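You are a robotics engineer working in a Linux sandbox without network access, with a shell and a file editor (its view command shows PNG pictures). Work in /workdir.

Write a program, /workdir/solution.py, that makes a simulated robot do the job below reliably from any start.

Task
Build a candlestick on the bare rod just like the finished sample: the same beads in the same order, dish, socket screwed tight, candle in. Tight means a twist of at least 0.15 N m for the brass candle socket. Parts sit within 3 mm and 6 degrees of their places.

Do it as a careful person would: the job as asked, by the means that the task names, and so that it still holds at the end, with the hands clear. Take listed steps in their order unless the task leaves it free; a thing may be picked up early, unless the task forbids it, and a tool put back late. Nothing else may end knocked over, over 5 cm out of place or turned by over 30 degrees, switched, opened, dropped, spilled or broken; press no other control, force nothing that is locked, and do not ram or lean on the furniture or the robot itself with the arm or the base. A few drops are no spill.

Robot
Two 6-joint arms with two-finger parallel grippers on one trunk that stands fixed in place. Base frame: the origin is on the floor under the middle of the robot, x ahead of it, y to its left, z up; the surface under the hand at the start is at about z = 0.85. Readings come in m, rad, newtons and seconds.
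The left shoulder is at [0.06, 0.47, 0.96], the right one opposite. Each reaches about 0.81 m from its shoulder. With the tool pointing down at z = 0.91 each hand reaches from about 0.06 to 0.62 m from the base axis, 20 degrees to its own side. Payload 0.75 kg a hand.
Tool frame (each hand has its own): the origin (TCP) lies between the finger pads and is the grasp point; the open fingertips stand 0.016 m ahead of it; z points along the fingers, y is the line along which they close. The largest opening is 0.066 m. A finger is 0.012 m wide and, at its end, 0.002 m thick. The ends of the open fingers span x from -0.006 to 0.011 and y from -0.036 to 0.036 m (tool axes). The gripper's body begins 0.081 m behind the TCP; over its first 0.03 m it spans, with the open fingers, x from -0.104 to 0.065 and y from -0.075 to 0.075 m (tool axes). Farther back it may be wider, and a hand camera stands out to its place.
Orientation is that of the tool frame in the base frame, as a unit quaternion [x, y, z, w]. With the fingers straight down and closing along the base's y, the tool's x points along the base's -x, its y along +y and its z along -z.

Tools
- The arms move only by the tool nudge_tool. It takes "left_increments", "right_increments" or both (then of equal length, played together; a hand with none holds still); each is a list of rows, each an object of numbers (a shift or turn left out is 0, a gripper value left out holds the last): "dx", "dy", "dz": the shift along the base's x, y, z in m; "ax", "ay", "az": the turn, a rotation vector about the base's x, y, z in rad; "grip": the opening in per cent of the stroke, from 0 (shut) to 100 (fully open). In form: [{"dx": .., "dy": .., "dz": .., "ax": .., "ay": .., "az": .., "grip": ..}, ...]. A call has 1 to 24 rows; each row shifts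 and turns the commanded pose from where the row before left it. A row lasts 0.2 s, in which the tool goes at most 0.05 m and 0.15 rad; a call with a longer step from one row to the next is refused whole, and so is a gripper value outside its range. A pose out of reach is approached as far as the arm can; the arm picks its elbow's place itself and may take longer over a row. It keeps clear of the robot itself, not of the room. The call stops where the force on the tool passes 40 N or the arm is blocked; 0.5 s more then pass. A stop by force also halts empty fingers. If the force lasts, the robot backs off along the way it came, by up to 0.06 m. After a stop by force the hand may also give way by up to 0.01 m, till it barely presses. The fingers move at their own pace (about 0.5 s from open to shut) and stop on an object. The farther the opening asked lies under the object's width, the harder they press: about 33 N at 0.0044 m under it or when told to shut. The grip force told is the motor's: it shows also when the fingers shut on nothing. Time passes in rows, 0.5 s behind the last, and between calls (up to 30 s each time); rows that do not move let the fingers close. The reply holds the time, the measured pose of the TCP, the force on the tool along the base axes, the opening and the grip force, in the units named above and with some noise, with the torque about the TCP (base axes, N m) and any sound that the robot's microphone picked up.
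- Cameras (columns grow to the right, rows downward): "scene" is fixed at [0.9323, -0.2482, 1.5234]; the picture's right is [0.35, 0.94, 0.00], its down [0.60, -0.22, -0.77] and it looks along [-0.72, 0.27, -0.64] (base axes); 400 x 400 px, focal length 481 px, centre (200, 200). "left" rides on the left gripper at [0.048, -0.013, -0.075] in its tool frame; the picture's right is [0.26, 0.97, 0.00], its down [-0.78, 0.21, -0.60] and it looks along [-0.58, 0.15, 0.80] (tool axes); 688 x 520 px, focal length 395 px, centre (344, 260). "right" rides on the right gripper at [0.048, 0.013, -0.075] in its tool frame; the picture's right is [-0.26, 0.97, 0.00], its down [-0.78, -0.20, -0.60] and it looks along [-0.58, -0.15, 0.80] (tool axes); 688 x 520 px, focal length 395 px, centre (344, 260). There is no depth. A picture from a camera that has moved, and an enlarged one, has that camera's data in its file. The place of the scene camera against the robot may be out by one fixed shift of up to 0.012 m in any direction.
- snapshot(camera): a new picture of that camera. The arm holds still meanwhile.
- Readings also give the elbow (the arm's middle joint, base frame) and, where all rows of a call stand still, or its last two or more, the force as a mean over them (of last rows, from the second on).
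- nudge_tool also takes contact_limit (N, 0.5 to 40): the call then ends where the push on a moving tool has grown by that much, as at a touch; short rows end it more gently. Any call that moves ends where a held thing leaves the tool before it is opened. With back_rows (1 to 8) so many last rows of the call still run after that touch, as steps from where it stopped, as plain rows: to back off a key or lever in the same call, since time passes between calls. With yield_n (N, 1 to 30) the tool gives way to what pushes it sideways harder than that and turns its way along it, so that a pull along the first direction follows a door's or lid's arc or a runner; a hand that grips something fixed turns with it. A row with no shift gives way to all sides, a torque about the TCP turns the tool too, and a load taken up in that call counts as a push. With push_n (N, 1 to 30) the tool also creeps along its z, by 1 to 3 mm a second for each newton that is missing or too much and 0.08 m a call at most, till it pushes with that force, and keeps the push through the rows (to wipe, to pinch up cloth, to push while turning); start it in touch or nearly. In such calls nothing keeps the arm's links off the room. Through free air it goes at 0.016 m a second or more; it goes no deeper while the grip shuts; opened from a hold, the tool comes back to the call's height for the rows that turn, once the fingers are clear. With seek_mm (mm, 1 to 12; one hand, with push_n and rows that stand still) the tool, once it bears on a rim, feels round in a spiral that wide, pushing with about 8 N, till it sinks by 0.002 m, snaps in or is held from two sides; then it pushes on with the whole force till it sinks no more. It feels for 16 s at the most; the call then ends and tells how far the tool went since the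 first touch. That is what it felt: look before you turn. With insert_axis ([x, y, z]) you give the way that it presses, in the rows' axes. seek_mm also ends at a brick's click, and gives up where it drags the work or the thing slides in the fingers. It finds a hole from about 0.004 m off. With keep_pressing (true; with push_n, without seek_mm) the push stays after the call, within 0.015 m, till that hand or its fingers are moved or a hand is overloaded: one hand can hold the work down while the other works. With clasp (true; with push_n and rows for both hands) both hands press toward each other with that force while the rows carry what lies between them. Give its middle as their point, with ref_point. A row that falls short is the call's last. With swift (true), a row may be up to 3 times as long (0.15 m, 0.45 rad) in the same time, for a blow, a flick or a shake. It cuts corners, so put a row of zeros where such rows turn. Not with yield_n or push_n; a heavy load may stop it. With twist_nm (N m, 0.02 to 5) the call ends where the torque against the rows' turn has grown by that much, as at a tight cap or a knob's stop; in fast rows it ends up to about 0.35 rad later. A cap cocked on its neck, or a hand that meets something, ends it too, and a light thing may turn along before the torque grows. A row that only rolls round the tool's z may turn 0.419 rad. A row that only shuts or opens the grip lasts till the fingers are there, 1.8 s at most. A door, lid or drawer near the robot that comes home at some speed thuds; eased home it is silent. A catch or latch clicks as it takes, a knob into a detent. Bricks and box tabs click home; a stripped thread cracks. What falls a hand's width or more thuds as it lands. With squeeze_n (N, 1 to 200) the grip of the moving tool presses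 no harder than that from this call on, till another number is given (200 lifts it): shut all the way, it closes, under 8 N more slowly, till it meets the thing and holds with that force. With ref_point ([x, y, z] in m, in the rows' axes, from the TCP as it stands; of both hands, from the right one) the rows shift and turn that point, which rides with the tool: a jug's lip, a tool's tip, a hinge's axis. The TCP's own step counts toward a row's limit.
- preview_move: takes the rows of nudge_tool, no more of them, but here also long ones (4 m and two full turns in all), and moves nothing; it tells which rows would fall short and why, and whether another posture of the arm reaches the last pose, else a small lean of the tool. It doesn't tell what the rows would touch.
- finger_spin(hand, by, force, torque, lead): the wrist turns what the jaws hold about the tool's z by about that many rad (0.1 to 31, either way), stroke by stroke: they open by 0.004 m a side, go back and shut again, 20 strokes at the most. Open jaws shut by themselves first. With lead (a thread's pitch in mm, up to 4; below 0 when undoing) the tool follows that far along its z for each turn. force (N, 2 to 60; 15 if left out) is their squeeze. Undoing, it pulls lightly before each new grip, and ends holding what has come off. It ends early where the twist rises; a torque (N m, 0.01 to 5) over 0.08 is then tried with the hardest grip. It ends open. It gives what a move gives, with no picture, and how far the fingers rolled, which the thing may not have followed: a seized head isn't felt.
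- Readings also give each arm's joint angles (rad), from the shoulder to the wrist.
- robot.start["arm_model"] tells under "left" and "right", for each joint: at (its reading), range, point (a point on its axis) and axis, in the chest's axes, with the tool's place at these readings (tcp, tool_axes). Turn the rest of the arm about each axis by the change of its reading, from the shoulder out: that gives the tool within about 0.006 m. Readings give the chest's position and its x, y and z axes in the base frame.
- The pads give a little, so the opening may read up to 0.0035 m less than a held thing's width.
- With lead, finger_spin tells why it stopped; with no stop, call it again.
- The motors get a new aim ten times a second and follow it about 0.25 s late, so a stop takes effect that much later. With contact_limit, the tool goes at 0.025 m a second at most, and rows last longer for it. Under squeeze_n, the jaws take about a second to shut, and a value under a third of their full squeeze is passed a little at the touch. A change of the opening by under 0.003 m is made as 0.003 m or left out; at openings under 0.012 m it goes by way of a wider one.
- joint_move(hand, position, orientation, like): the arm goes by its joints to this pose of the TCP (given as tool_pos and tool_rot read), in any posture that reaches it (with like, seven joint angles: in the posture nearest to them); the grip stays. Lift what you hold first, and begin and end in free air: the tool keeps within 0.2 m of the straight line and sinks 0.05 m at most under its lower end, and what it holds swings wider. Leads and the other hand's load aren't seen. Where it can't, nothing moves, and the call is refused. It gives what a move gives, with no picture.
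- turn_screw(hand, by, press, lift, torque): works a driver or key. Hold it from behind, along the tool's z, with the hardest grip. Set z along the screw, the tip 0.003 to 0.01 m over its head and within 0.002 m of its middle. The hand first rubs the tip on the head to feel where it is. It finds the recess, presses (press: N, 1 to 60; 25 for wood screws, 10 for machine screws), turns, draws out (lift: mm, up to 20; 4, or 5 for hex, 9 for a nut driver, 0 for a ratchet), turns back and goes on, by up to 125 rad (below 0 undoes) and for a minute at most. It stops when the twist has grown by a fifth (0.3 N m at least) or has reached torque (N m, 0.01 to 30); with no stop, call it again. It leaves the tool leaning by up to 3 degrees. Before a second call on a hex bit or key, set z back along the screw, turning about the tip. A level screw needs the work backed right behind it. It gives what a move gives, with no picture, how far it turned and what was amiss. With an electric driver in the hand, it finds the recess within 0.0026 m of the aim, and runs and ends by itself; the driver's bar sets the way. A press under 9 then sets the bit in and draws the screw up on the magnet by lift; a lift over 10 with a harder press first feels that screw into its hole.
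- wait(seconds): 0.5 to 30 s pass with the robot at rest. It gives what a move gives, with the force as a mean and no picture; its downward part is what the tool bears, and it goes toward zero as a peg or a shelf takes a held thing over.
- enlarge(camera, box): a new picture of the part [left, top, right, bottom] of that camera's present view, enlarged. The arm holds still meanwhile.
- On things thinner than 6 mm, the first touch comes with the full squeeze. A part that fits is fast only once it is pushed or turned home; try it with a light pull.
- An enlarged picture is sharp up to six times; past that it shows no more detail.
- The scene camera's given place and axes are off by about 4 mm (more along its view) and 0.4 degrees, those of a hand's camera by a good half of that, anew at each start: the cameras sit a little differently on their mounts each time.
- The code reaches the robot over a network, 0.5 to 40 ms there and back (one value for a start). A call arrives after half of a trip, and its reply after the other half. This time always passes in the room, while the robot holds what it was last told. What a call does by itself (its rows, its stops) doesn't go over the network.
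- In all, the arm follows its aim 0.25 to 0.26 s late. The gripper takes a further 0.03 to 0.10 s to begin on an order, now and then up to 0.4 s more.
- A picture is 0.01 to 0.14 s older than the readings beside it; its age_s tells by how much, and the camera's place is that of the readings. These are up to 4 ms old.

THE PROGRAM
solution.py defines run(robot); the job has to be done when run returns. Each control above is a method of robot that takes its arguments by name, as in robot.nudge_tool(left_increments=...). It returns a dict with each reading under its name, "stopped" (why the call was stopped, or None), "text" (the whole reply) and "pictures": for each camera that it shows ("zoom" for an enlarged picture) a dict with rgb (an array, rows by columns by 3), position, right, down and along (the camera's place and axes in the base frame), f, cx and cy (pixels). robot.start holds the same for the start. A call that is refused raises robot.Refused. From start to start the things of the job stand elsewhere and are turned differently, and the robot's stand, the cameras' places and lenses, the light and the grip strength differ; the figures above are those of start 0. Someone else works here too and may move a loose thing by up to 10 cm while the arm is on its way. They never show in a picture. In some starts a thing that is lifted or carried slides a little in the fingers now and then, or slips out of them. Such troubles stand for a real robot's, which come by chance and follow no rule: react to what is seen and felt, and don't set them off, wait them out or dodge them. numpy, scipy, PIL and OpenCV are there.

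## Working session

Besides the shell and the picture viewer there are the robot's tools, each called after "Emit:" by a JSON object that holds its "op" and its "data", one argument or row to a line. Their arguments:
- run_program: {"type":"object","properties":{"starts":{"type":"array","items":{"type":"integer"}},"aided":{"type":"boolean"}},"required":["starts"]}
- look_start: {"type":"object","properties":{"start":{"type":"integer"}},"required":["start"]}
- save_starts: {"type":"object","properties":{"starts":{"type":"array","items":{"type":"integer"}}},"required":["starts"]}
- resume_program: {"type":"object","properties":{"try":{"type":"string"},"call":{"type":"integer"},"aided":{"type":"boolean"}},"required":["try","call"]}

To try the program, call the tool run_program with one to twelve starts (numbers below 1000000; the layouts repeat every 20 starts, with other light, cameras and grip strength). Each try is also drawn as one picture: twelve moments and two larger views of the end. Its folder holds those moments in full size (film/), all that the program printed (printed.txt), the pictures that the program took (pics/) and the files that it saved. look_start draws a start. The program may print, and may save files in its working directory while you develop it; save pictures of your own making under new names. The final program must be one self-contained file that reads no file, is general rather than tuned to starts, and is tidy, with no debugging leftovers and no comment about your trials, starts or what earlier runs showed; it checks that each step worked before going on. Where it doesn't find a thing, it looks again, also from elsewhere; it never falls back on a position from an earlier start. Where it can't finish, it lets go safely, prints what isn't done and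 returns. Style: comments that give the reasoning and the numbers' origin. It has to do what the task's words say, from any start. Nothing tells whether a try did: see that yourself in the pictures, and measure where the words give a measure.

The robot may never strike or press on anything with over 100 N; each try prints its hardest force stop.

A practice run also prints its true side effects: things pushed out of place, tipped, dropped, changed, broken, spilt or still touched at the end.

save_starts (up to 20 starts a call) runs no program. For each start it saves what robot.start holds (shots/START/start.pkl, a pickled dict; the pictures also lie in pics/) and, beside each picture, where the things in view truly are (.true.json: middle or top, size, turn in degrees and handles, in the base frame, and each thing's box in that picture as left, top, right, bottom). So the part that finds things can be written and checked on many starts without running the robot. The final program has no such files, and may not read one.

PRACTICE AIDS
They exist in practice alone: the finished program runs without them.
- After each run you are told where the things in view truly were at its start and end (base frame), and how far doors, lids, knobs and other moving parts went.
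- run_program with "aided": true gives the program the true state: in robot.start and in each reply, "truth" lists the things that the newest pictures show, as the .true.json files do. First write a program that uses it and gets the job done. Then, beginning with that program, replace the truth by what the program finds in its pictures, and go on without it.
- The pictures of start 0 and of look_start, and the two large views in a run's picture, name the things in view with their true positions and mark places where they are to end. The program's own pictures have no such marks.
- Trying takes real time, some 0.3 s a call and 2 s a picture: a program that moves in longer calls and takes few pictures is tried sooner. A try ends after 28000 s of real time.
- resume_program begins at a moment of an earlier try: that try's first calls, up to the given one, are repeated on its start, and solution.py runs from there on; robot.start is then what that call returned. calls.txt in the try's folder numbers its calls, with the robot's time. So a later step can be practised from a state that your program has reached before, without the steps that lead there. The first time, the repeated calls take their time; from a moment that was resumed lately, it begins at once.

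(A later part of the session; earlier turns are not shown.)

```bash
cd /workdir; sed -n 1,430p src/p6_job.py
```

```text
# ----------------------------------------------------------------------------------------
# The job.
# ----------------------------------------------------------------------------------------

# Out of the fixed camera's way, with the fingertips higher than the sample.
PARK = {"left": np.array([0.21, 0.36, 1.14, -0.4, 0]), "right": np.array([0.23, -0.38, 1.14, 0.4, 0])}
FINGER_FRONT = 0.0093           # the fingertips reach this far along the tool's x
# Yaws that are tried, against the arm's own heading: at the candlestick, and among the things on the table.
SWINGS, TURNS = np.arange(-1.35, 1.36, 0.15), np.arange(-3, 3.01, 0.1)
# A grip is named by the hand's tilt when the part is upright. The first suits best; more tilt
# reaches farther. A toppled candle or socket needs the hand nearly level, or has to be turned round first.
GRIPS = (0.6, 0.45, 0.3, 0.7, 0.8)
TOPPLED_GRIPS = (1.1, 1.25, 1.4, 1.55, 1.9, 2.2, -1.0, -1.3)
STEEP_GRIPS = (0.15, 0, -0.15, -0.3)        # only to get a part out from between tall things
TIGHT = 0.15                    # N m, as the task asks
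# The foot turns along at about that twist, so one hand holds it down (N). The other presses only to
# follow the thread, since that uses up its fingers' hold (11 to 18 N); alone it has to press more.
FOOT_PRESS, THREAD_PRESS, LONE_PRESS = 12, 2.5, 4
FOOT_JAWS = 0.05                # two fingertips this far apart keep the foot from spinning about them
BODY = 0.081                    # the gripper's body begins this far behind the TCP

# A way to take a thing off the table; its shape tells where the fingers close on it.
Take = collections.namedtuple("Take", "merit pose arm grip shape")


def hold_offset(shape, tilt):
    """Where the TCP lies from an upright part's middle: ahead and up.

    The fingers meet a round part on an upright line, and cover most of it when their lowest
    corner lies on that line. They keep 1.8 mm over the table.
    """
    x = FINGER_FRONT * np.clip(tilt / 0.5, 0, 1)
    lowest = TIP * np.cos(tilt) + FINGER_FRONT * np.maximum(np.sin(tilt), 0)
    return x * np.cos(tilt) - TIP * np.sin(tilt), lowest + max(0.0018, shape.grip - 0.007) - shape.height / 2


def holding(shape, centre, yaw, tilt):
    """The poses in which the hand holds an upright part whose middle is at `centre`."""
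    yaw, tilt = np.broadcast_arrays(yaw, tilt)
    ahead, up = hold_offset(shape, tilt)
    x, y = ahead * np.cos(yaw) - shape.aside * np.sin(yaw), ahead * np.sin(yaw) + shape.aside * np.cos(yaw)
    return np.stack([centre[0] + x, centre[1] + y, centre[2] + up, yaw, tilt], -1)


def grasps(arm, thing, grip, shape):
    """The poses in which an arm could take a thing off the table with this grip."""
    if thing.upright():
        return holding(shape, thing.centre, arm.heading(thing.centre) + TURNS, grip)
    poses = []
    for axis, sense in itertools.product([thing.axis, -thing.axis][:1 + shape.reversible], (1, -1)):
        lean = angle(axis, UP)
        if thing.kind in BEADS and lean < 1.7:      # set down within 0.45 rad of upright, a bead rights itself
            lean = min(lean, 1.25)
        yaw, tilt = arm.facing(thing.centre, np.arctan2(sense * axis[1], sense * axis[0])), grip - sense * lean
        middle = thing.centre + (shape.grip - shape.height / 2) * axis
        poses.append(np.r_[middle - tool_axes(yaw, tilt) @ [0.004, 0, TIP - 0.007], yaw, tilt])    # 7 mm past its axis
    return np.array(poses)


def moved(poses, back=0.0, up=0.0, away=0.0):
    """Poses drawn back along the fingers, lifted, and drawn away on the level."""
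    poses = np.array(poses, float)
    yaw, tilt = poses[..., 3], poses[..., 4]
    level = away + back * np.sin(tilt)
    poses[..., :3] += np.stack([-level * np.cos(yaw), -level * np.sin(yaw), up + back * np.cos(tilt)], -1)
    return poses


def place_and_axes(pose):
    return pose[:3], tool_axes(pose[3], pose[4])


def hover_gap(shape, tilt):
    """The gap under a held part at which both cameras see the rod's tip 8 mm clear of it."""
    ahead, up = hold_offset(shape, tilt)
    x, _, z = CAMERA_PLACE["left"]
    behind, above = x * np.cos(tilt) - z * np.sin(tilt) - ahead, up - x * np.sin(tilt) - z * np.cos(tilt)
    r, height = shape.profile.T
    hidden = np.max((above - height) * behind / (behind - r)) - above - shape.height / 2
    hidden_from_afar = np.max(0.85 * r - height) - shape.height / 2     # as seen from 40 degrees above
    return 0.008 + max(hidden, hidden_from_afar)


def at_socket(centre, yaw, tilt):
    """The poses for screwing: no table is in the way, so tilted fingers can reach up to 5 mm deeper."""
    return moved(holding(SHAPES["socket"], centre, yaw, tilt), away=-0.001 - 0.004 * min(tilt / 0.6, 1))


def on_foot(centre, yaws):
    """The poses in which the fingertips rest on the foot, midway between its rim and the lowest bead.

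    At a tilt of 0.95 the gripper's body passes the dish, and its camera the table, by over 15 mm.
    """
    tilts = np.full(len(yaws), 0.95)
    tips = np.c_[centre[0] - 0.035 * np.cos(yaws), centre[1] - 0.035 * np.sin(yaws), 0 * yaws + TABLE + 0.019]
    return np.c_[tips - tool_axes(yaws, tilts) @ [FINGER_FRONT, 0, TIP], yaws, tilts]


def best_of(takes, at_goal):
    """The take that does best at both ends of the way, or None; `at_goal` gives its merit at the far one."""
    takes = [take._replace(merit=take.merit + at_goal(take.arm, take.grip, take.shape)) for take in takes]
    return max((take for take in takes if take.merit > -np.inf), key=lambda take: take.merit, default=None)


def name_of(kind):
    return kind + " bead" if kind in BEADS else kind


def jaw_width(shape):
    """The opening in which a part has 10 mm on each side, as far as the hand opens."""
    return min(OPEN, shape.width + 0.02)


def holds(arm, shape):
    """Whether the opening suits the part; it may read 3.5 mm less than the part's width."""
    return -0.005 < arm.width - shape.width < 0.002


class Gauge:
    """Tells from the wrist's readings how hard the socket resists.

    They hold the joints' friction, which is the same at the same place of each stroke.
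    """

    NOISE = 0.028               # N m, the scatter of readings while nothing resists
    BEARING, PROOF = 0.02, TIGHT + 0.01     # the friction itself is known to about 0.01 N m

    def __init__(self):
        self.readings = []      # of the present stroke: the angle in it, and the reading
        self.idle = []          # the same, from strokes in which nothing resisted

    def twist(self):
        """The twist that is sure: the best mean of a run of readings, less three times its noise."""
        if not self.idle:
            return 0
        twists = [reading - np.mean([idle for at, idle in self.idle if abs(at - place) < 0.5])
                  for place, reading in self.readings]
        self.twists = twists  #DEV
        return max(np.mean(twists[i:j]) - 3 * self.NOISE / np.sqrt(j - i)
                   for i, j in itertools.combinations(range(len(twists) + 1), 2))


class Job:
    def __init__(self, robot):
        self.robot, self.room = robot, Room(robot)
        self.arms = self.room.arms
        self.parked = []
        self.to_do = ["beads", "dish", "socket", "candle"]
        self.failures = 0       # how often a held part has failed to go on
        self.twist = None       # the least that the socket has been tightened with

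    # --- getting about

    def move(self, arm, goal):
        """Goes over the rod if possible, since the candlestick may be moved while the hand is on its way.

        At 0.12 m/s the arm strays by up to 8 mm; a narrower way is taken slowly, and only if there is no other.
        """
        below = TIP + 0.01 if arm.load is None else 0.008 + np.max(-(arm.load.points() @ arm.R.T)[:, 2])
        for least, floor in itertools.product((0.008, 0.003), (ROD_TOP + below, TABLE + 0.09)):
            way = find_way(arm, arm.pose(), goal, cloud_of(arm), self.room.obstacles(), floor, least)
            if way is not None:
                self.parked = [other for other in self.parked if other is not arm]
                return travel(arm, way, step=3 * least)
            log("   no way over", floor, least)  #DEV
        raise Setback("there is no free way")

    def go(self, arm, goal):
        if arm.other is not self.room.steadier:
            self.park(arm.other)
        self.move(arm, goal)

    def park(self, arm):
        if arm not in self.parked:
            self.move(arm, PARK[arm.name])
            self.parked.append(arm)

    def clear_view(self):
        """Nothing is known yet, so the hands rise over everything before they draw back."""
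        for arm in self.arms:
            here = arm.pose()
            travel(arm, [here, np.r_[here[:2], 1.15, here[3:]], PARK[arm.name]])
        self.parked = list(self.arms)

    def free_poses(self, arm, z, swing, tilt):
        """Poses at a height with room all round; `swing` is the hand's yaw against the arm's."""
        places = grid(np.arange(0.16, 0.5, 0.02), np.arange(-0.44, 0.45, 0.02), [z])
        poses = np.c_[places, arm.heading(places) + swing, np.full(len(places), tilt)]
        poses = poses[reach_margin(arm, poses) > 0.015]
        return poses[clearance(arm, poses, hand_points(OPEN), self.room.obstacles()) > 0.035]

    # --- looking

    def views(self):
        """Views of the table, ever more troublesome: the fixed camera's, then the hands' from above."""
        yield self.room.overview()
        for arm in self.arms:
            self.park(arm)
        yield self.room.overview()
        unseen = grid(np.arange(0.2, 0.65, 0.03), np.arange(-0.55, 0.56, 0.03), [TABLE])
        for arm, swing in itertools.product(self.arms, (0, 0.7, -0.7)):
            poses = self.free_poses(arm, SAMPLE_TOP + 0.035, swing, 0.15)
            if len(poses):
                seen, distance = arm.would_see(poses, unseen)
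                best = np.argmax(np.sum(seen / distance, axis=1))
                unseen = unseen[~seen[best] | (distance[best] > 0.4)]
                self.go(arm, poses[best])
                yield arm.look()

    def find_foot(self, level, other):
        for view in self.views():
            foot = self.room.find_foot(view, level, other)
            if foot:
                return foot
        raise GiveUp("a candlestick can't be found")

    def survey(self):
        self.room.sample = self.find_foot(STACK_TOP, None)
        self.room.foot = self.find_foot(FOOT_TOP, self.room.sample)
        self.room.survey()

    def locate(self, kind, loose=False):
        """Finds where a part has got to: True on the candlestick (unless it is known to be `loose`), else False."""
        if not loose and any(self.room.shows_seated(arm.look(), kind) for arm in self.arms if arm not in self.parked):
            return True
        for count, view in enumerate(self.views()):
            if not loose and self.room.shows_seated(view, kind):
                return True
            if count and self.room.find_part(view, kind, fallen=True):      # in the first, a hand may hide it
                return False
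        raise GiveUp("the %s can't be found" % name_of(kind))

    def learn_errors(self, arm):
        """Looks at the beads from poses that differ in every joint, to find the arm's errors."""
        been = []
        for z, swing, tilt in ((1.08, 0, 0), (1.06, -0.7, 0.3), (0.98, -0.5, 0.6), (1.06, 0.1, 0.6),
                               (0.99, 0.7, 0.3), (0.98, 0.3, 0)):
            poses = self.free_poses(arm, z, swing, tilt)
            beads = [thing.centre for thing in self.room.things.values() if thing.kind in BEADS]
            seen, distance = arm.would_see(poses, np.array(beads))
            merit = np.sqrt(np.sum(seen * np.minimum(1, 0.2 / distance), axis=1))
            for pose in been:
                merit -= 0.5 * np.exp(-np.sum((poses - pose)[:, :2] ** 2, axis=1) / 0.1 ** 2)
            been.append(poses[np.argmax(merit)])
            self.go(arm, been[-1])
            self.room.observe(arm.look(), BEADS)
            log("cal", arm.name, been[-1] * 1e3, "miss", np.median(MISS.get(arm.name, 0)).round(2), arm.errors[:6] * 1e3)  #DEV
        arm.calibrated = self.room.scene.calibrated = True

    def read_order(self, foot):
        """The beads on a candlestick, read from the side by the nearer hand."""
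        points = np.array([np.r_[foot.centre[:2], z] for z in np.linspace(FOOT_TOP, STACK_TOP, 8)])
        arm = min(self.arms, key=lambda arm: flat(arm.shoulder - foot.centre))
        for swing in (0, 0.4, -0.4):
            poses = np.vstack([self.free_poses(arm, z, swing, 0.65) for z in (0.98, 1.01)])
            seen, distance = arm.would_see(poses, points)
            self.go(arm, poses[np.argmax(seen.sum(axis=1) - 10 * np.abs(distance.mean(axis=1) - 0.22))])
            order = read_beads(arm.look(), foot.centre)
            log("order", order)  #DEV
            if order:
                return order
        raise Setback("the order of the beads can't be read")

    # --- choosing arm and posture

    def best_pose(self, arm, stages, cloud, others, least_reach):
        """Of some moves, each given by its stages, the merit and first pose of that with the most room."""
        reach = np.min([reach_margin(arm, stage) for stage in stages], axis=0)
        gap = np.where(reach > least_reach, 1.0, 0.0)
        for stage in stages:
            left = gap > 0.003      # that much room covers the calibration's error
            if left.any():
                gap[left] = np.minimum(gap[left], clearance(arm, stage[left], cloud, others))
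        swing = np.abs(stages[0][:, 3] - arm.heading(stages[0]))
        # 15 mm of room and 30 mm of spare reach are plenty.
        merit = np.minimum(gap / 0.015, 1) + 0.5 * np.minimum(reach / 0.03, 1) - 0.2 * swing
        merit[gap <= 0.003] = -np.inf
        return merit.max(), stages[0][np.argmax(merit)]

    def at_table(self, thing, arm, grip, shape):
        """The merit and the pose with which an arm can take a thing, or set it down."""
        poses = grasps(arm, thing, grip, shape)
        poses = poses[(poses[:, 4] > -0.5) & (poses[:, 4] < 0.85)]      # else the gripper's body nears the table
        if not len(poses):
            return -np.inf, None
        stages = [moved(poses, back=back) for back in (0, 0.015, 0.03, 0.05)] + [moved(poses, up=0.04)]
        return self.best_pose(arm, stages, hand_points(jaw_width(shape)), self.room.obstacles(without=thing), 0.006)

    def at_rod(self, arm, kind, grip):
        """The merit and the pose from which an arm can put a part on the candlestick."""
        room, shape = self.room, SHAPES[kind]
        if not -0.1 < grip < 1.7:
            return -np.inf, None
        poses = holding(shape, room.top() + shape.height / 2 * UP, arm.heading(room.top()) + SWINGS, grip)
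        low = moved(poses, up=-self.depth_for(kind, grip))
        stages = [moved(poses, up=hover_gap(shape, grip) + 0.005), low, moved(low, away=0.05)]
        return self.best_pose(arm, stages, hand_points(jaw_width(shape)), room.obstacles(without=room.foot), 0.01)

    def depth_for(self, kind, grip):
        """How far below the top the hand takes a part: to its seat, or till the rod nears the palm."""
        shape = SHAPES[kind]
        seat = self.room.top()[2] - self.room.seat(kind)[2] + shape.height / 2
        # A level hand has the rod beside its palm, but its camera hangs toward the table.
        palm = (BODY - 0.012) / np.cos(grip) if grip < 0.9 else 0.05
        return min(seat, palm + hold_offset(shape, grip)[1] + shape.height / 2)

    def takes(self, thing, relay=False):
        """The ways to take a thing off the table; one that has failed on it counts less, and twice not at all."""
        grips = GRIPS + (STEEP_GRIPS * relay if thing.upright() else TOPPLED_GRIPS)
        shapes = [thing.shape] + DISH_BY_WALL * (relay and thing.kind == "dish" and thing.upright())
        for way in itertools.product(self.arms, grips, shapes):
            (merit, pose), (_, grip, shape), failed = self.at_table(thing, *way), way, thing.tried.count(way)
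            if merit > -np.inf and failed < 2:
                yield Take(merit - abs(grip - GRIPS[0]) - 0.5 * (abs(shape.side) + failed), pose, *way)

    def free_places(self, kind, upright):
        """Where a part could be put down: between the places at which things have stood, central ones first."""
        shape = SHAPES[kind]
        places = grid(np.arange(0.2, 0.6, 0.025), np.arange(-0.4, 0.4, 0.025), [TABLE + 0.005])
        places = places[[cv2.pointPolygonTest(self.room.ground, tuple(place[:2]), True) > 0.005 for place in places]]
        room_needed = 0.025 + (shape.radius if upright else np.hypot(*shape.profile.T).max())
        places = places[gap_to(places[:, None], self.room.obstacles(without=self.room.things.get(kind))) > room_needed]
        return [Thing(kind, np.r_[x, y, shape.rest(axis)], axis)
                for x, y, _ in sorted(places, key=lambda place: abs(place[1]) + 0.5 * place[0])
                for axis in ([UP] if upright else toppled_axes(shape)[:12:2])]

    def relay(self, kind, at_rod):
        """Puts a part where an arm that reaches the candlestick can take it; a bead is stood up as well."""
        thing = self.room.things.pop(kind)
        takes, options = list(self.takes(thing, relay=True)), []
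        for place in self.free_places(kind, thing.upright() or kind in BEADS) if takes else []:
            first = best_of(takes, lambda *way: self.at_table(place, *way)[0])
            second = first and best_of(self.takes(place), at_rod)
            options += [(first.merit + second.merit, place, first)] if second else []
            if len(options) == 12:
                break
        if not options:         # it may be something else that looks like it, so the search goes on elsewhere
            self.room.missed += [thing, thing]
            raise Setback("no hand can bring the %s to the rod" % name_of(kind))
        self.room.things[kind] = thing
        _, place, take = max(options, key=lambda option: option[0])
        log("relay", kind, place.centre * 1e3, take.grip, take.shape.side)  #DEV
        self.pick_up(thing, take)
        self.set_down(take.arm, place, self.at_table(place, *take[2:])[1])
        self.locate(kind, loose=True)       # it may have rocked or rolled

    # --- picking up and setting down

    def reach_to(self, arm, pose, near):
        """Moves straight to a pose, and makes sure that nothing has held the hand back."""
        arm.straight(*place_and_axes(pose), step=0.008)
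        arm.settle(*place_and_axes(pose), near=near, height=near)
        if np.linalg.norm(arm.p - pose[:3]) > near + 0.003:
            raise Setback("something is in the hand's way")

    def pick_up(self, thing, take):
        kind, (_, planned, arm, grip, shape) = thing.kind, take
        thing.tried.append((arm, grip, shape))
        self.go(arm, moved(planned, back=0.05))
        view = arm.look()
        fits = self.room.observe(view, LOOSE)
        log("pick", kind, arm.name, "yaw %.2f tilt %.2f" % tuple(planned[3:]), thing.centre * 1e3, kind in fits and ((fits[kind].centre - thing.centre) * 1e3, round(fits[kind].merit, 2)), len(fits), "miss", np.median(MISS[arm.name]).round(2))  #DEV
        if kind not in fits:
            self.room.missed.append(self.room.things.pop(kind))
        if thing.unsure and (kind not in fits or fits[kind].merit < 0.8):
            self.room.find_part(view, kind, fallen=True)
        if self.room.things.get(kind) is not thing:
            raise Setback("it isn't where it was")
        if self.room.check() > 0.008 or self.room.things.get(kind) is not thing:
            raise Setback("things have been moved")
        arm.grip(jaw_width(shape))
        goal = min(grasps(arm, thing, grip, shape), key=lambda pose: np.abs(pose - planned)[3:].sum())
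        for back, near in ((0.03, 0.002), (0.006, 0.0015), (0, 0.001)):
            self.reach_to(arm, moved(goal, back=back), near)
        arm.grip(0, squeeze_n=15)
        arm.rest()
        log("   width %.1f" % (arm.width * 1e3), "of %.1f" % (shape.width * 1e3), (arm.p - goal[:3]) * 1e3)  #DEV
        del self.room.things[kind]
        if not holds(arm, shape):
            raise Setback("the fingers missed it")
        x, _, z = arm.R.T @ (thing.centre - arm.p)      # the closing fingers have drawn it to their middle
        arm.load = Thing(kind, (x, -shape.aside, z), tool_axes(0, grip).T @ UP)
        arm.load.shape = shape
        arm.straight(arm.p + 0.04 * UP, step=0.01)

    def fetch(self, kind):
        """Takes a part from the table; returns the arm that holds it."""
        at_rod = functools.cache(lambda arm, grip, _: self.at_rod(arm, kind, grip)[0])
        for _ in range(3):
            thing = self.room.things[kind]
            take = best_of(self.takes(thing), at_rod)
            if take and (thing.upright() or kind not in BEADS):     # a toppled bead hides its hole
                self.pick_up(thing, take)
                return take.arm
            self.relay(kind, at_rod)
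        raise Setback("it is out of reach")

    def set_down(self, arm, place, pose):
        self.go(arm, moved(pose, up=0.04))
        if place.kind in ("candle", "socket"):  # tall parts have to come down straight
            with contextlib.suppress(Setback):
                self.see_load(arm)
        axis = place.axis * np.sign(place.axis @ arm.R @ arm.load.axis)
        for gap in (0.015, 0.004):
            self.carry(arm, place.centre + gap * UP, axis, near=0.002)
        arm.sink(arm.p[2] - self.carrying(arm, place.centre, axis)[0][2] + 0.001)
        x, y, _ = arm.p + arm.R @ arm.load.centre
        self.room.things[place.kind] = Thing(place.kind, (x, y, place.centre[2]), place.axis)
        self.let_go(arm, back=0.05)

    def put_away(self, arm):
        """Sets the load down wherever there is most room for it."""
        if not toppled_axes(arm.load.shape):        # the table rights a flat part that has swung in the fingers
            arm.load.axis = tool_axes(0, np.clip(arm.grip_tilt(), -0.3, 0.8)).T @ UP
        grip = arm.grip_tilt()
        places = self.free_places(arm.load.kind, upright=-0.5 < grip < 0.85)
        options = [(*self.at_table(place, arm, grip, arm.load.shape), place) for place in places]
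        merit, pose, place = max(options, key=lambda option: option[0], default=(-np.inf, None, None))
        if merit == -np.inf:
            raise Setback("there is no room to put it down")
        self.set_down(arm, place, pose)

    def let_go(self, arm, **retreat):
        arm.grip(jaw_width(arm.load.shape))
        arm.load = None
        arm.straight(*place_and_axes(moved(arm.pose(), **retreat)), step=0.01)

    # --- putting on the rod
```

```bash
cd /workdir; sed -n 430,840p src/p6_job.py; cat src/p7_run.py
```

```text
    # --- putting on the rod

    def fit_load(self, arm, view, shift=0.006, lean=0.12):
        """The held part's pose in a view. The fingers hide none of it from their own camera."""
        if view.camera is arm:
            view.free[:] = 1
        return fit_part(view, arm.load.kind, arm.p + arm.R @ arm.load.centre, arm.R @ arm.load.axis, shift, lean, shift)

    def see_load(self, arm):
        """Measures how the part sits in the fingers; returns the view and the fit."""
        view = arm.look()
        if not holds(arm, arm.load.shape):
            raise Setback("it has slipped out")
        fit = self.fit_load(arm, view)
        if fit.support < 0.7:       # it may have slid or swung farther, but a wide search also suits by chance
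            wide = self.fit_load(arm, view, 0.015, 0.4)
            fit = wide if wide.support > fit.support + 0.2 else fit
        log("   load sup %.2f" % fit.support, (arm.R.T @ (fit.centre - arm.p) - arm.load.centre) * 1e3, "lean %.3f" % angle(arm.R.T @ fit.axis, arm.load.axis))  #DEV
        if fit.support < 0.5:
            raise Setback("it can't be made out in the fingers")
        arm.load.centre, arm.load.axis = arm.R.T @ (fit.centre - arm.p), arm.R.T @ fit.axis
        return view, fit

    def aim(self, arm):
        """Measures the held part against the candlestick's top; returns where that is for this arm, or None.

        Each camera sees both, so its own errors drop out; one supplies the depth that the other lacks.
        """
        room, load = self.room, arm.load
        view, part = self.see_load(arm)
        view.block(arm.p + load.points() @ arm.R.T, 3)
        pairs = [(part, room.fit_top(view, room.top()))]
        top = pairs[0][1].centre if pairs[0][1].support > 0.55 else room.top()
        both = np.vstack([column(*top[:2], 0.03, part.centre[2] + 0.03, FOOT_TOP), arm.p + load.points() @ arm.R.T])
        view = room.hide_arms(room.scene.look_at(both))
        part = self.fit_load(arm, view, 0.002, 0.03)
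        view.block(arm.p + load.points() @ arm.R.T, 3)
        pairs.append((part, room.fit_top(view, top)))
        for a, b in pairs: log("   part sup %.2f seen %.2f" % (a.support, a.seen), "top sup %.2f seen %.2f" % (b.support, b.seen), (b.centre - room.top()) * 1e3, np.sqrt(np.diag(b.doubt))[:3] * 1e3, "d", (a.centre - b.centre) * 1e3)  #DEV
        held = pairs[0][0].centre
        pairs = [(a, b) for a, b in pairs if min(a.support, b.support) > 0.55 and b.seen > 0.25]
        if not any(b.seen > 0.33 for _, b in pairs):
            return None
        # Where it was last seen counts too, as good to 2 mm: the candle hides the socket from the hand.
        top = held - fuse([a.centre - b.centre for a, b in pairs] + [held - room.top()],
                          [(a.doubt + b.doubt)[:3, :3] for a, b in pairs] + [0.002 ** 2 * np.eye(3)])
        log("   top", (top - room.top()) * 1e3)  #DEV
        room.foot.centre[:2] = top[:2]
        return top

    def check_foot(self):
        room = self.room
        foot = room.follow_foot(room.overview(), room.foot, room.level(), room.sample)
        if flat(foot.centre - room.foot.centre) > 0.008:
            raise Lost("the candlestick has been moved")

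    def sight(self, arm, over):
        """Aims with the load's middle at `over`, or farther back and aside where hand and load hide the top.

        From there the top lies well inside the hand's picture, and clear of the widest load.
        """
        for aside in ((0, 0), (-0.04, 0.035), (-0.04, -0.035)):
            here, place = arm.pose(), over + about(2, arm.pose()[3]) @ np.r_[aside, 0]
            if any(aside):
                self.check_foot()
                way = between([here, np.r_[self.carrying(arm, place)[0], here[3:]]], 0.012)
                gaps = clearance(arm, way, cloud_of(arm), self.room.obstacles(without=self.room.foot))
                log("   aside", aside, "gap %.3f reach %.3f" % (gaps.min(), reach_margin(arm, way).min()))  #DEV
                if min(gaps.min(), reach_margin(arm, way).min()) < 0.008:
                    continue
            self.carry(arm, place, near=0.003)
            top = self.aim(arm)
            if top is not None:
                return top
        raise Lost("the candlestick isn't where it was")

    def carrying(self, arm, centre, axis=UP):
        """The tool's pose at which its load has this middle and axis."""
        R = turn(np.cross(arm.R @ arm.load.axis, axis)) @ arm.R
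        return centre - R @ arm.load.centre, R

    def carry(self, arm, centre, axis=UP, near=None):
        """Brings the load's middle straight to a place; returns how far it stays above."""
        p, R = self.carrying(arm, centre, axis)
        arm.straight(p, R, step=0.004)
        if near:
            arm.settle(p, R, near=near, height=near)
        if not holds(arm, arm.load.shape):
            raise Setback("it has slipped out")
        return arm.p[2] - p[2]

    def enter(self, arm, touching, depth):
        """Lowers the load from just over the place at which it touches; tells whether it goes in.

        The joints stick and slip by a millimetre or two. A part that comes down beside its
        hole rests there lightly, and drops in as it is slid toward the middle.
        """
        for gap in (0.016, 0.007):
            self.carry(arm, touching + gap * UP)
        p, R = self.carrying(arm, touching)
        arm.line_up(p, R)
        log("   lined up", (arm.p - p) * 1e3)  #DEV
        for step in range(6):
            if step % 2:
                arm.adjust((p - arm.p) * [1, 1, 0], np.zeros(3), upright=0.1, shoulder=False)
            else:
                arm.sink(np.clip(arm.p[2] - p[2], 0, 0.02) + (0.005 if step == 0 else 0.003))
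            log("   enter", step, (arm.p - p) * 1e3)  #DEV
            if arm.p[2] < p[2] - depth:
                return True
        return False

    def lower(self, arm, touching, last):
        """Takes a load that has gone in down to the depth `last`, or till it sticks."""
        for depth in np.linspace(0.005, last, int((last - 0.005) / 0.018) + 2)[1:]:
            lag = self.carry(arm, touching - depth * UP)
            log("   depth %.0f lag %.1f" % (depth * 1e3, lag * 1e3), arm.force)  #DEV
            if lag > 0.008:
                break

    def confirm_on(self, arm, touching, depth):
        """Looks whether the load is that deep: caught on the top, it slides or swings in the fingers instead."""
        fit = self.see_load(arm)[1]
        log("   on sup %.2f" % fit.support, (fit.centre - touching) * 1e3, "lean %.3f" % angle(fit.axis, UP))  #DEV
        if fit.centre[2] > touching[2] - depth or flat(fit.centre - touching) > 0.012 or angle(fit.axis, UP) > 0.3:
            raise Setback("it hasn't gone on")

    def mount(self, arm):
        """Puts the load on the rod, or into the socket, and lets go."""
        room, shape, kind, grip = self.room, arm.load.shape, arm.load.kind, arm.grip_tilt()
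        half, gap = shape.height / 2 * UP, hover_gap(shape, grip) * UP
        merit, pose = self.at_rod(arm, kind, grip)
        if merit == -np.inf or shape.side:
            self.put_away(arm)
            raise Setback("it can't be put on with this grip")
        self.go(arm, pose)
        # If two tries fail, the cameras err: it feels about, first along their line of sight.
        for aside in ((0, 0), (0, 0), (1, 0), (-1, 0), (0, 1), (0, -1)):
            touching = self.sight(arm, room.top() + half + gap) + half + about(2, pose[3]) @ np.r_[aside, 0] * 0.0025
            if self.enter(arm, touching, 0.0025 if kind == "socket" else 0.003):
                break
        else:
            raise Setback("it doesn't go on")
        self.check_foot()       # it would have sunk just as well if the candlestick had been taken from under it
        if kind == "socket":
            self.start_thread(arm, touching)
        else:
            self.lower(arm, touching, self.depth_for(kind, grip) - 0.002)
            self.confirm_on(arm, touching, 0.005)
        if kind == "candle":
            arm.sink(0.004)
            arm.press(7)
            log("   candle", (arm.p + arm.R @ arm.load.centre - touching) * 1e3, arm.force)  #DEV
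            arm.press(0)
        self.let_go(arm, away=0.05)

    # --- screwing

    def swing_range(self, arm, centre, tilt):
        """How far to either side of the arm's own heading the hand can go round the socket."""
        ends, cloud = [], hand_points(jaw_width(SHAPES["socket"]))
        for side in (1, -1):
            swings = side * np.arange(0, 1.45, 0.1)
            poses = at_socket(centre, arm.heading(centre) + swings, tilt)
            gaps = clearance(arm, poses, cloud, self.room.obstacles(without=self.room.foot))
            free = (reach_margin(arm, poses) > 0.015) & (gaps > 0.015)
            ends.append(swings[max(np.cumprod(free).sum() - 1, 0)])
        return ends

    def go_round(self, arm, centre, tilt, swing):
        """Takes the open hand round the socket's axis."""
        turned = wrap(arm.heading(centre) + swing - arm.pose()[3])
        poses = at_socket(centre, arm.pose()[3] + np.linspace(0, turned, int(abs(turned) / 0.14) + 2)[1:], tilt)
        arm.through(poses[:, :3], tool_axes(poses[:, 3], poses[:, 4]))

    def stroke(self, arm, centre, angles):
        """The joint angles that turn the hand clockwise by these angles about an upright axis.

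        They are played as they are. Steering by the readings would fight the thread, and
        tip or lift the candlestick. An upright hand only rolls, so that no other joint jolts it.
        """
        R = about(2, -angles)
        plan = np.unwrap(arm.read_joints(centre + R @ (arm.p - centre), R @ arm.R), axis=0)
        return plan if abs(arm.pose()[4]) > 0.07 else np.outer(angles, np.eye(6)[5])

    def start_thread(self, arm, touching):
        """A first part of a turn, so that the socket is caught before it is let go."""
        centre = arm.p + arm.R @ arm.load.centre
        angle = arm.pose()[3] - arm.heading(centre) - self.swing_range(arm, centre, arm.pose()[4])[1]
        plan = self.stroke(arm, centre, np.arange(0, max(angle, 0.1) + 0.05, 0.1))
        arm.press(THREAD_PRESS)
        arm.follow(plan[1:] - plan[0], 0.003, bound=True)
        self.confirm_on(arm, touching, 0.002)
        arm.press(0)
        self.room.socket_level = SOCKET_LOOSE

    def see_socket(self, arm, guess):
        """Measures where the socket is on the rod, in a narrow search and a wide one."""
        view = arm.look()
        fits = [fit_part(view, "socket", guess, UP, (off, off, off / 2), 0.006, 1.5 * off) for off in (0.003, 0.008)]
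        fit = max(fits, key=lambda fit: fit.support)
        log("  socket sup %.2f seen %.2f" % (fit.support, fit.seen), (fit.centre - guess) * 1e3, fit.centre * 1e3)  #DEV
        if fit.support < 0.55:
            raise Lost("the socket isn't where it was")
        self.room.foot.centre[:2] = fit.centre[:2]
        self.room.socket_level = np.clip(fit.centre[2] - SHAPES["socket"].height / 2, SOCKET_HOME, SOCKET_LOOSE)
        return fit.centre

    def turn_socket(self, arm, centre, angle, step, gauge, enough=np.inf):
        """One stroke, with a reading after each step, till the twist is `enough`; tells whether it came to bear.

        Fingers that slip round the socket soon roll off it, and would drag it along.
        """
        angles = np.linspace(0, angle, 3 * round(angle / step) + 1)     # three rows a step
        plan, width = self.stroke(arm, centre, angles), arm.width
        gauge.readings = []
        row = []  #DEV
        for at in range(3, len(plan), 3):
            arm.follow(plan[at - 2:at + 1] - plan[at - 3], step / 100, bound=True)
            gauge.readings.append((angles[at], arm.twist))
            slipping = arm.width < width - 0.0006       # the reading moves in steps of up to 0.4 mm
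            gauge.twist(); row.append((100 * (gauge.twists[-1] if gauge.idle else arm.twist), arm.force[2]))  #DEV
            if slipping or gauge.twist() > enough:
                break
        log("  twist/Fz", " | ".join(" ".join("%.0f" % x for x in c) for c in zip(*row)), "sure %.3f" % gauge.twist(), "slipping" * bool(slipping))  #DEV
        self.st("  end", arm, centre, arm.pose()[4])  #DEV
        return slipping or gauge.twist() > gauge.BEARING

    def tighten(self, arm, centre, tilt, first, last):
        """Turns stroke by stroke till two of them prove the socket tight; returns its place, and the surest twist."""
        room, shape, gauge = self.room, SHAPES["socket"], Gauge()
        self.go_round(arm, centre, tilt, first)
        self.turn_socket(arm, centre, first - last, 0.3, gauge)     # open fingers show the joints' own friction
        twists = []             # of the strokes since it began to bear
        for _ in range(int(50 / (first - last)) + 12):              # six turns are 38 rad; the rest is for slip
            if not twists:
                gauge.idle += gauge.readings
            self.go_round(arm, centre, tilt, first)
            centre = self.see_socket(arm, centre)
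            low = room.socket_level < SOCKET_HOME + 0.0018          # the camera's height is good to about 1 mm
            arm.settle(*place_and_axes(at_socket(centre, arm.heading(centre) + first, tilt)), near=0.001, height=0.0015)
            arm.grip(0, squeeze_n=200)
            if not holds(arm, shape):
                raise Setback("the fingers missed the socket")
            in_hand = arm.R.T @ (centre - arm.p)
            if not (twists and room.steadier):
                arm.press(THREAD_PRESS if room.steadier else LONE_PRESS)
            if twists:          # short, slow strokes with many readings, and all of the fingers' hold for the twist
                bears = self.turn_socket(arm, centre, min(0.5, first - last), 0.04, gauge, gauge.PROOF)
            else:
                enough = gauge.BEARING if low else np.inf
                bears = self.turn_socket(arm, centre, first - last, 0.3, gauge, enough) and low
            centre = np.r_[(arm.p + arm.R @ in_hand)[:2], centre[2]]
            if arm.push:
                arm.press(0)
            arm.grip(jaw_width(shape))
            twists = twists + [gauge.twist()] if bears else []
            # It is tight 0.5 rad after it begins to bear; weak fingers slip, and need several grips for that.
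            if sum(twist > gauge.PROOF for twist in twists) == 2 or len(twists) > 9:
                return centre, max(twists)
        raise Setback("the socket doesn't come to bear")

    def steady(self, arm):
        """Has a hand hold the foot down, if it can get at it."""
        room = self.room
        poses = on_foot(room.foot.centre, arm.heading(room.foot.centre) + SWINGS)
        stages = [moved(poses, back=back) for back in (0, 0.03, 0.06)]
        merit, pose = self.best_pose(arm, stages, hand_points(FOOT_JAWS), room.obstacles(without=room.foot), 0.006)
        log("steady", arm.name, "merit %.2f swing %.2f" % (merit, pose[3] - arm.heading(pose)))  #DEV
        if merit == -np.inf:
            return
        self.go(arm, moved(pose, back=0.06))
        arm.grip(FOOT_JAWS)
        if room.check() > 0.008:
            raise Setback("things have been moved")
        for back in (0.02, 0):
            self.reach_to(arm, moved(pose, back=back, up=0.005), 0.002)
        arm.sink(arm.p[2] - pose[2] + 0.001)
        log("   touch", (arm.p - pose[:3]) * 1e3, arm.force)  #DEV
        arm.press(FOOT_PRESS)
        log("   pressed", (arm.p - pose[:3]) * 1e3, arm.force); self.st("   ", arm, room.seat("socket"), 0)  #DEV
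        if np.linalg.norm(arm.p - pose[:3]) > 0.009:    # beside the foot they would sink by 19 mm
            raise Setback("the fingers missed the foot")
        room.steadier = arm

    def screwing_posture(self, arms):
        """The arm and tilt that give the longest stroke, and its ends. An upright hand turns most truly."""
        postures = [(arm, tilt, self.swing_range(arm, self.room.seat("socket"), tilt))
                    for arm in arms for tilt in np.arange(0, 0.8, 0.15)]
        return max(postures, key=lambda posture: np.ptp(posture[2]) - 1.5 * posture[1])

    def screw(self):
        """One hand holds the foot while the other screws the socket home."""
        room, shape = self.room, SHAPES["socket"]
        arm = self.screwing_posture(self.arms)[0]
        self.steady(arm.other)
        _, tilt, (first, last) = self.screwing_posture([arm])
        log("screw", arm.name, "tilt %.2f" % tilt, "%.1f %.1f" % (first, last))  #DEV
        if first - last < 0.4:
            raise GiveUp("no hand can turn the socket")
        centre, retreat = room.seat("socket"), {"away": 0.04} if tilt > 0.4 else {"back": 0.04}
        self.go(arm, moved(at_socket(centre, arm.heading(centre), tilt), **retreat))
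        arm.grip(jaw_width(shape))
        centre = self.see_socket(arm, centre)
        self.reach_to(arm, at_socket(centre, arm.heading(centre), tilt), 0.002)
        centre, twist = self.tighten(arm, centre, tilt, first, last)
        self.see_socket(arm, centre)
        arm.straight(*place_and_axes(moved(arm.pose(), **retreat)), step=0.01)
        if room.steadier:
            log("   steadier", room.steadier.p * 1e3, room.steadier.force)  #DEV
            self.back_off(room.steadier)
        log("SCREWED %.3f level %.1f" % (twist, (room.socket_level - SOCKET_HOME) * 1e3))  #DEV
        if room.socket_level > SOCKET_HOME + 0.0018:
            raise Setback("the socket doesn't go down")
        # The sure twist lies up to 0.05 N m under the true one, so less than this can't be tight.
        if twist < TIGHT - 0.05:
            raise Setback("the socket doesn't get tight")
        room.socket_level, self.twist = SOCKET_HOME, twist

    # --- the steps, and what to do when one fails

    def holder(self):
        return next((arm for arm in self.arms if arm.load), None)

    def back_off(self, arm):
        """Gets a hand clear from wherever it has been left."""
        if arm is self.room.steadier:           # the other hand is above it, and goes first
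            self.park(arm.other)
            self.room.steadier = None
        arm.rest()
        if arm.push:
            arm.press(0)
        at_rod = flat(arm.p - self.room.foot.centre) < 0.035 if self.room.foot else False
        if arm.load and holds(arm, arm.load.shape):
            lowest = np.min((arm.p + arm.load.points() @ arm.R.T)[:, 2])
            lift = (self.room.top()[2] if at_rod else TABLE + 0.02) + 0.015 - lowest
            if lift > 0:
                arm.straight(arm.p + lift * UP, step=0.005)
            return
        arm.load = None
        arm.grip(min(OPEN, arm.width + 0.02) if arm.width > 0.005 else 0.04)
        if at_rod or arm.p[2] < TABLE + 0.05:
            level = at_rod and (arm.pose()[4] > 0.4 or arm.p[2] < ROD_TOP)
            arm.straight(*place_and_axes(moved(arm.pose(), **{"away" if level else "back": 0.05})), step=0.01)

    def clear_hands(self):
        for arm in sorted(self.arms, key=lambda arm: arm is self.room.steadier):
            for _ in range(3 * (arm not in self.parked)):
                with contextlib.suppress(Setback):
                    self.back_off(arm)
                    break

    def persist(self, step, *arguments, tries=3):
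        """Does a step, and begins it anew after a setback."""
        lost = False
        for _ in range(tries):
            try:
                if lost:
                    self.room.foot = self.find_foot(self.room.level(), self.room.sample)
                return step(*arguments)
            except Setback as setback:
                log("SETBACK", step.__name__, arguments[:1], setback, self.robot.n)  #DEV
                print("Setback: %s." % setback)
                reason, lost = str(setback), isinstance(setback, Lost)
                self.clear_hands()
        raise GiveUp(reason)

    def put_on(self, kind):
        """Brings a part to its place from wherever it is, and sees that it sits there."""
        room = self.room
        room.check()
        if self.holder():
            self.failures += 1
            if self.failures % 3 == 0:          # a new grip may do better
                self.put_away(self.holder())
        if self.holder() or kind in room.things or not self.locate(kind):
            room.built = [other for other in room.built if other != kind]
            self.mount(self.holder() or self.fetch(kind))
            if not self.locate(kind):
                raise Setback("it has fallen off")
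        if kind not in room.built:
            room.built.append(kind)
        if kind == "socket":
            self.screw()
        log("DONE", kind, self.robot.n, self.robot.clock)  #DEV

    def build(self):
        self.persist(self.clear_view)
        self.persist(self.survey)
        for arm in self.arms[::-1]:
            self.persist(self.learn_errors, arm)
        self.persist(self.survey)
        self.to_do = self.persist(self.read_order, self.room.sample) + self.to_do[1:]
        for kind in self.to_do:                 # a part that isn't known can't be kept clear of
            if kind not in self.room.things:
                self.persist(self.locate, kind, True)
        while self.to_do:
            self.persist(self.put_on, self.to_do[0], tries=10)
            print("The %s is in place." % name_of(self.to_do.pop(0)))

    def wind_up(self):
        """Puts down what is still held, and takes the hands out of the way."""
        for arm in sorted(self.arms, key=lambda arm: arm.load is None):
            with contextlib.suppress(GiveUp):
                if arm.load:
                    self.persist(self.put_away, arm)
            with contextlib.suppress(GiveUp):
                self.persist(self.park, arm)


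def run(robot):
    job = Job(robot)
    try:
        job.build()
    except Exception as reason:         # whatever has gone wrong, the hands have to come clear
        import traceback; log(traceback.format_exc())  #DEV
        print("Stopped: %s. Not done: %s." % (reason, ", ".join(map(name_of, job.to_do))))
        job.clear_hands()
    job.wind_up()
    if job.twist and job.twist >= TIGHT:
        print("The socket is tight: at least %.3f N m." % job.twist)
    elif job.twist:
        print("Not confirmed: the socket is as tight as the fingers can turn it; only %.3f N m are sure." % job.twist)
```

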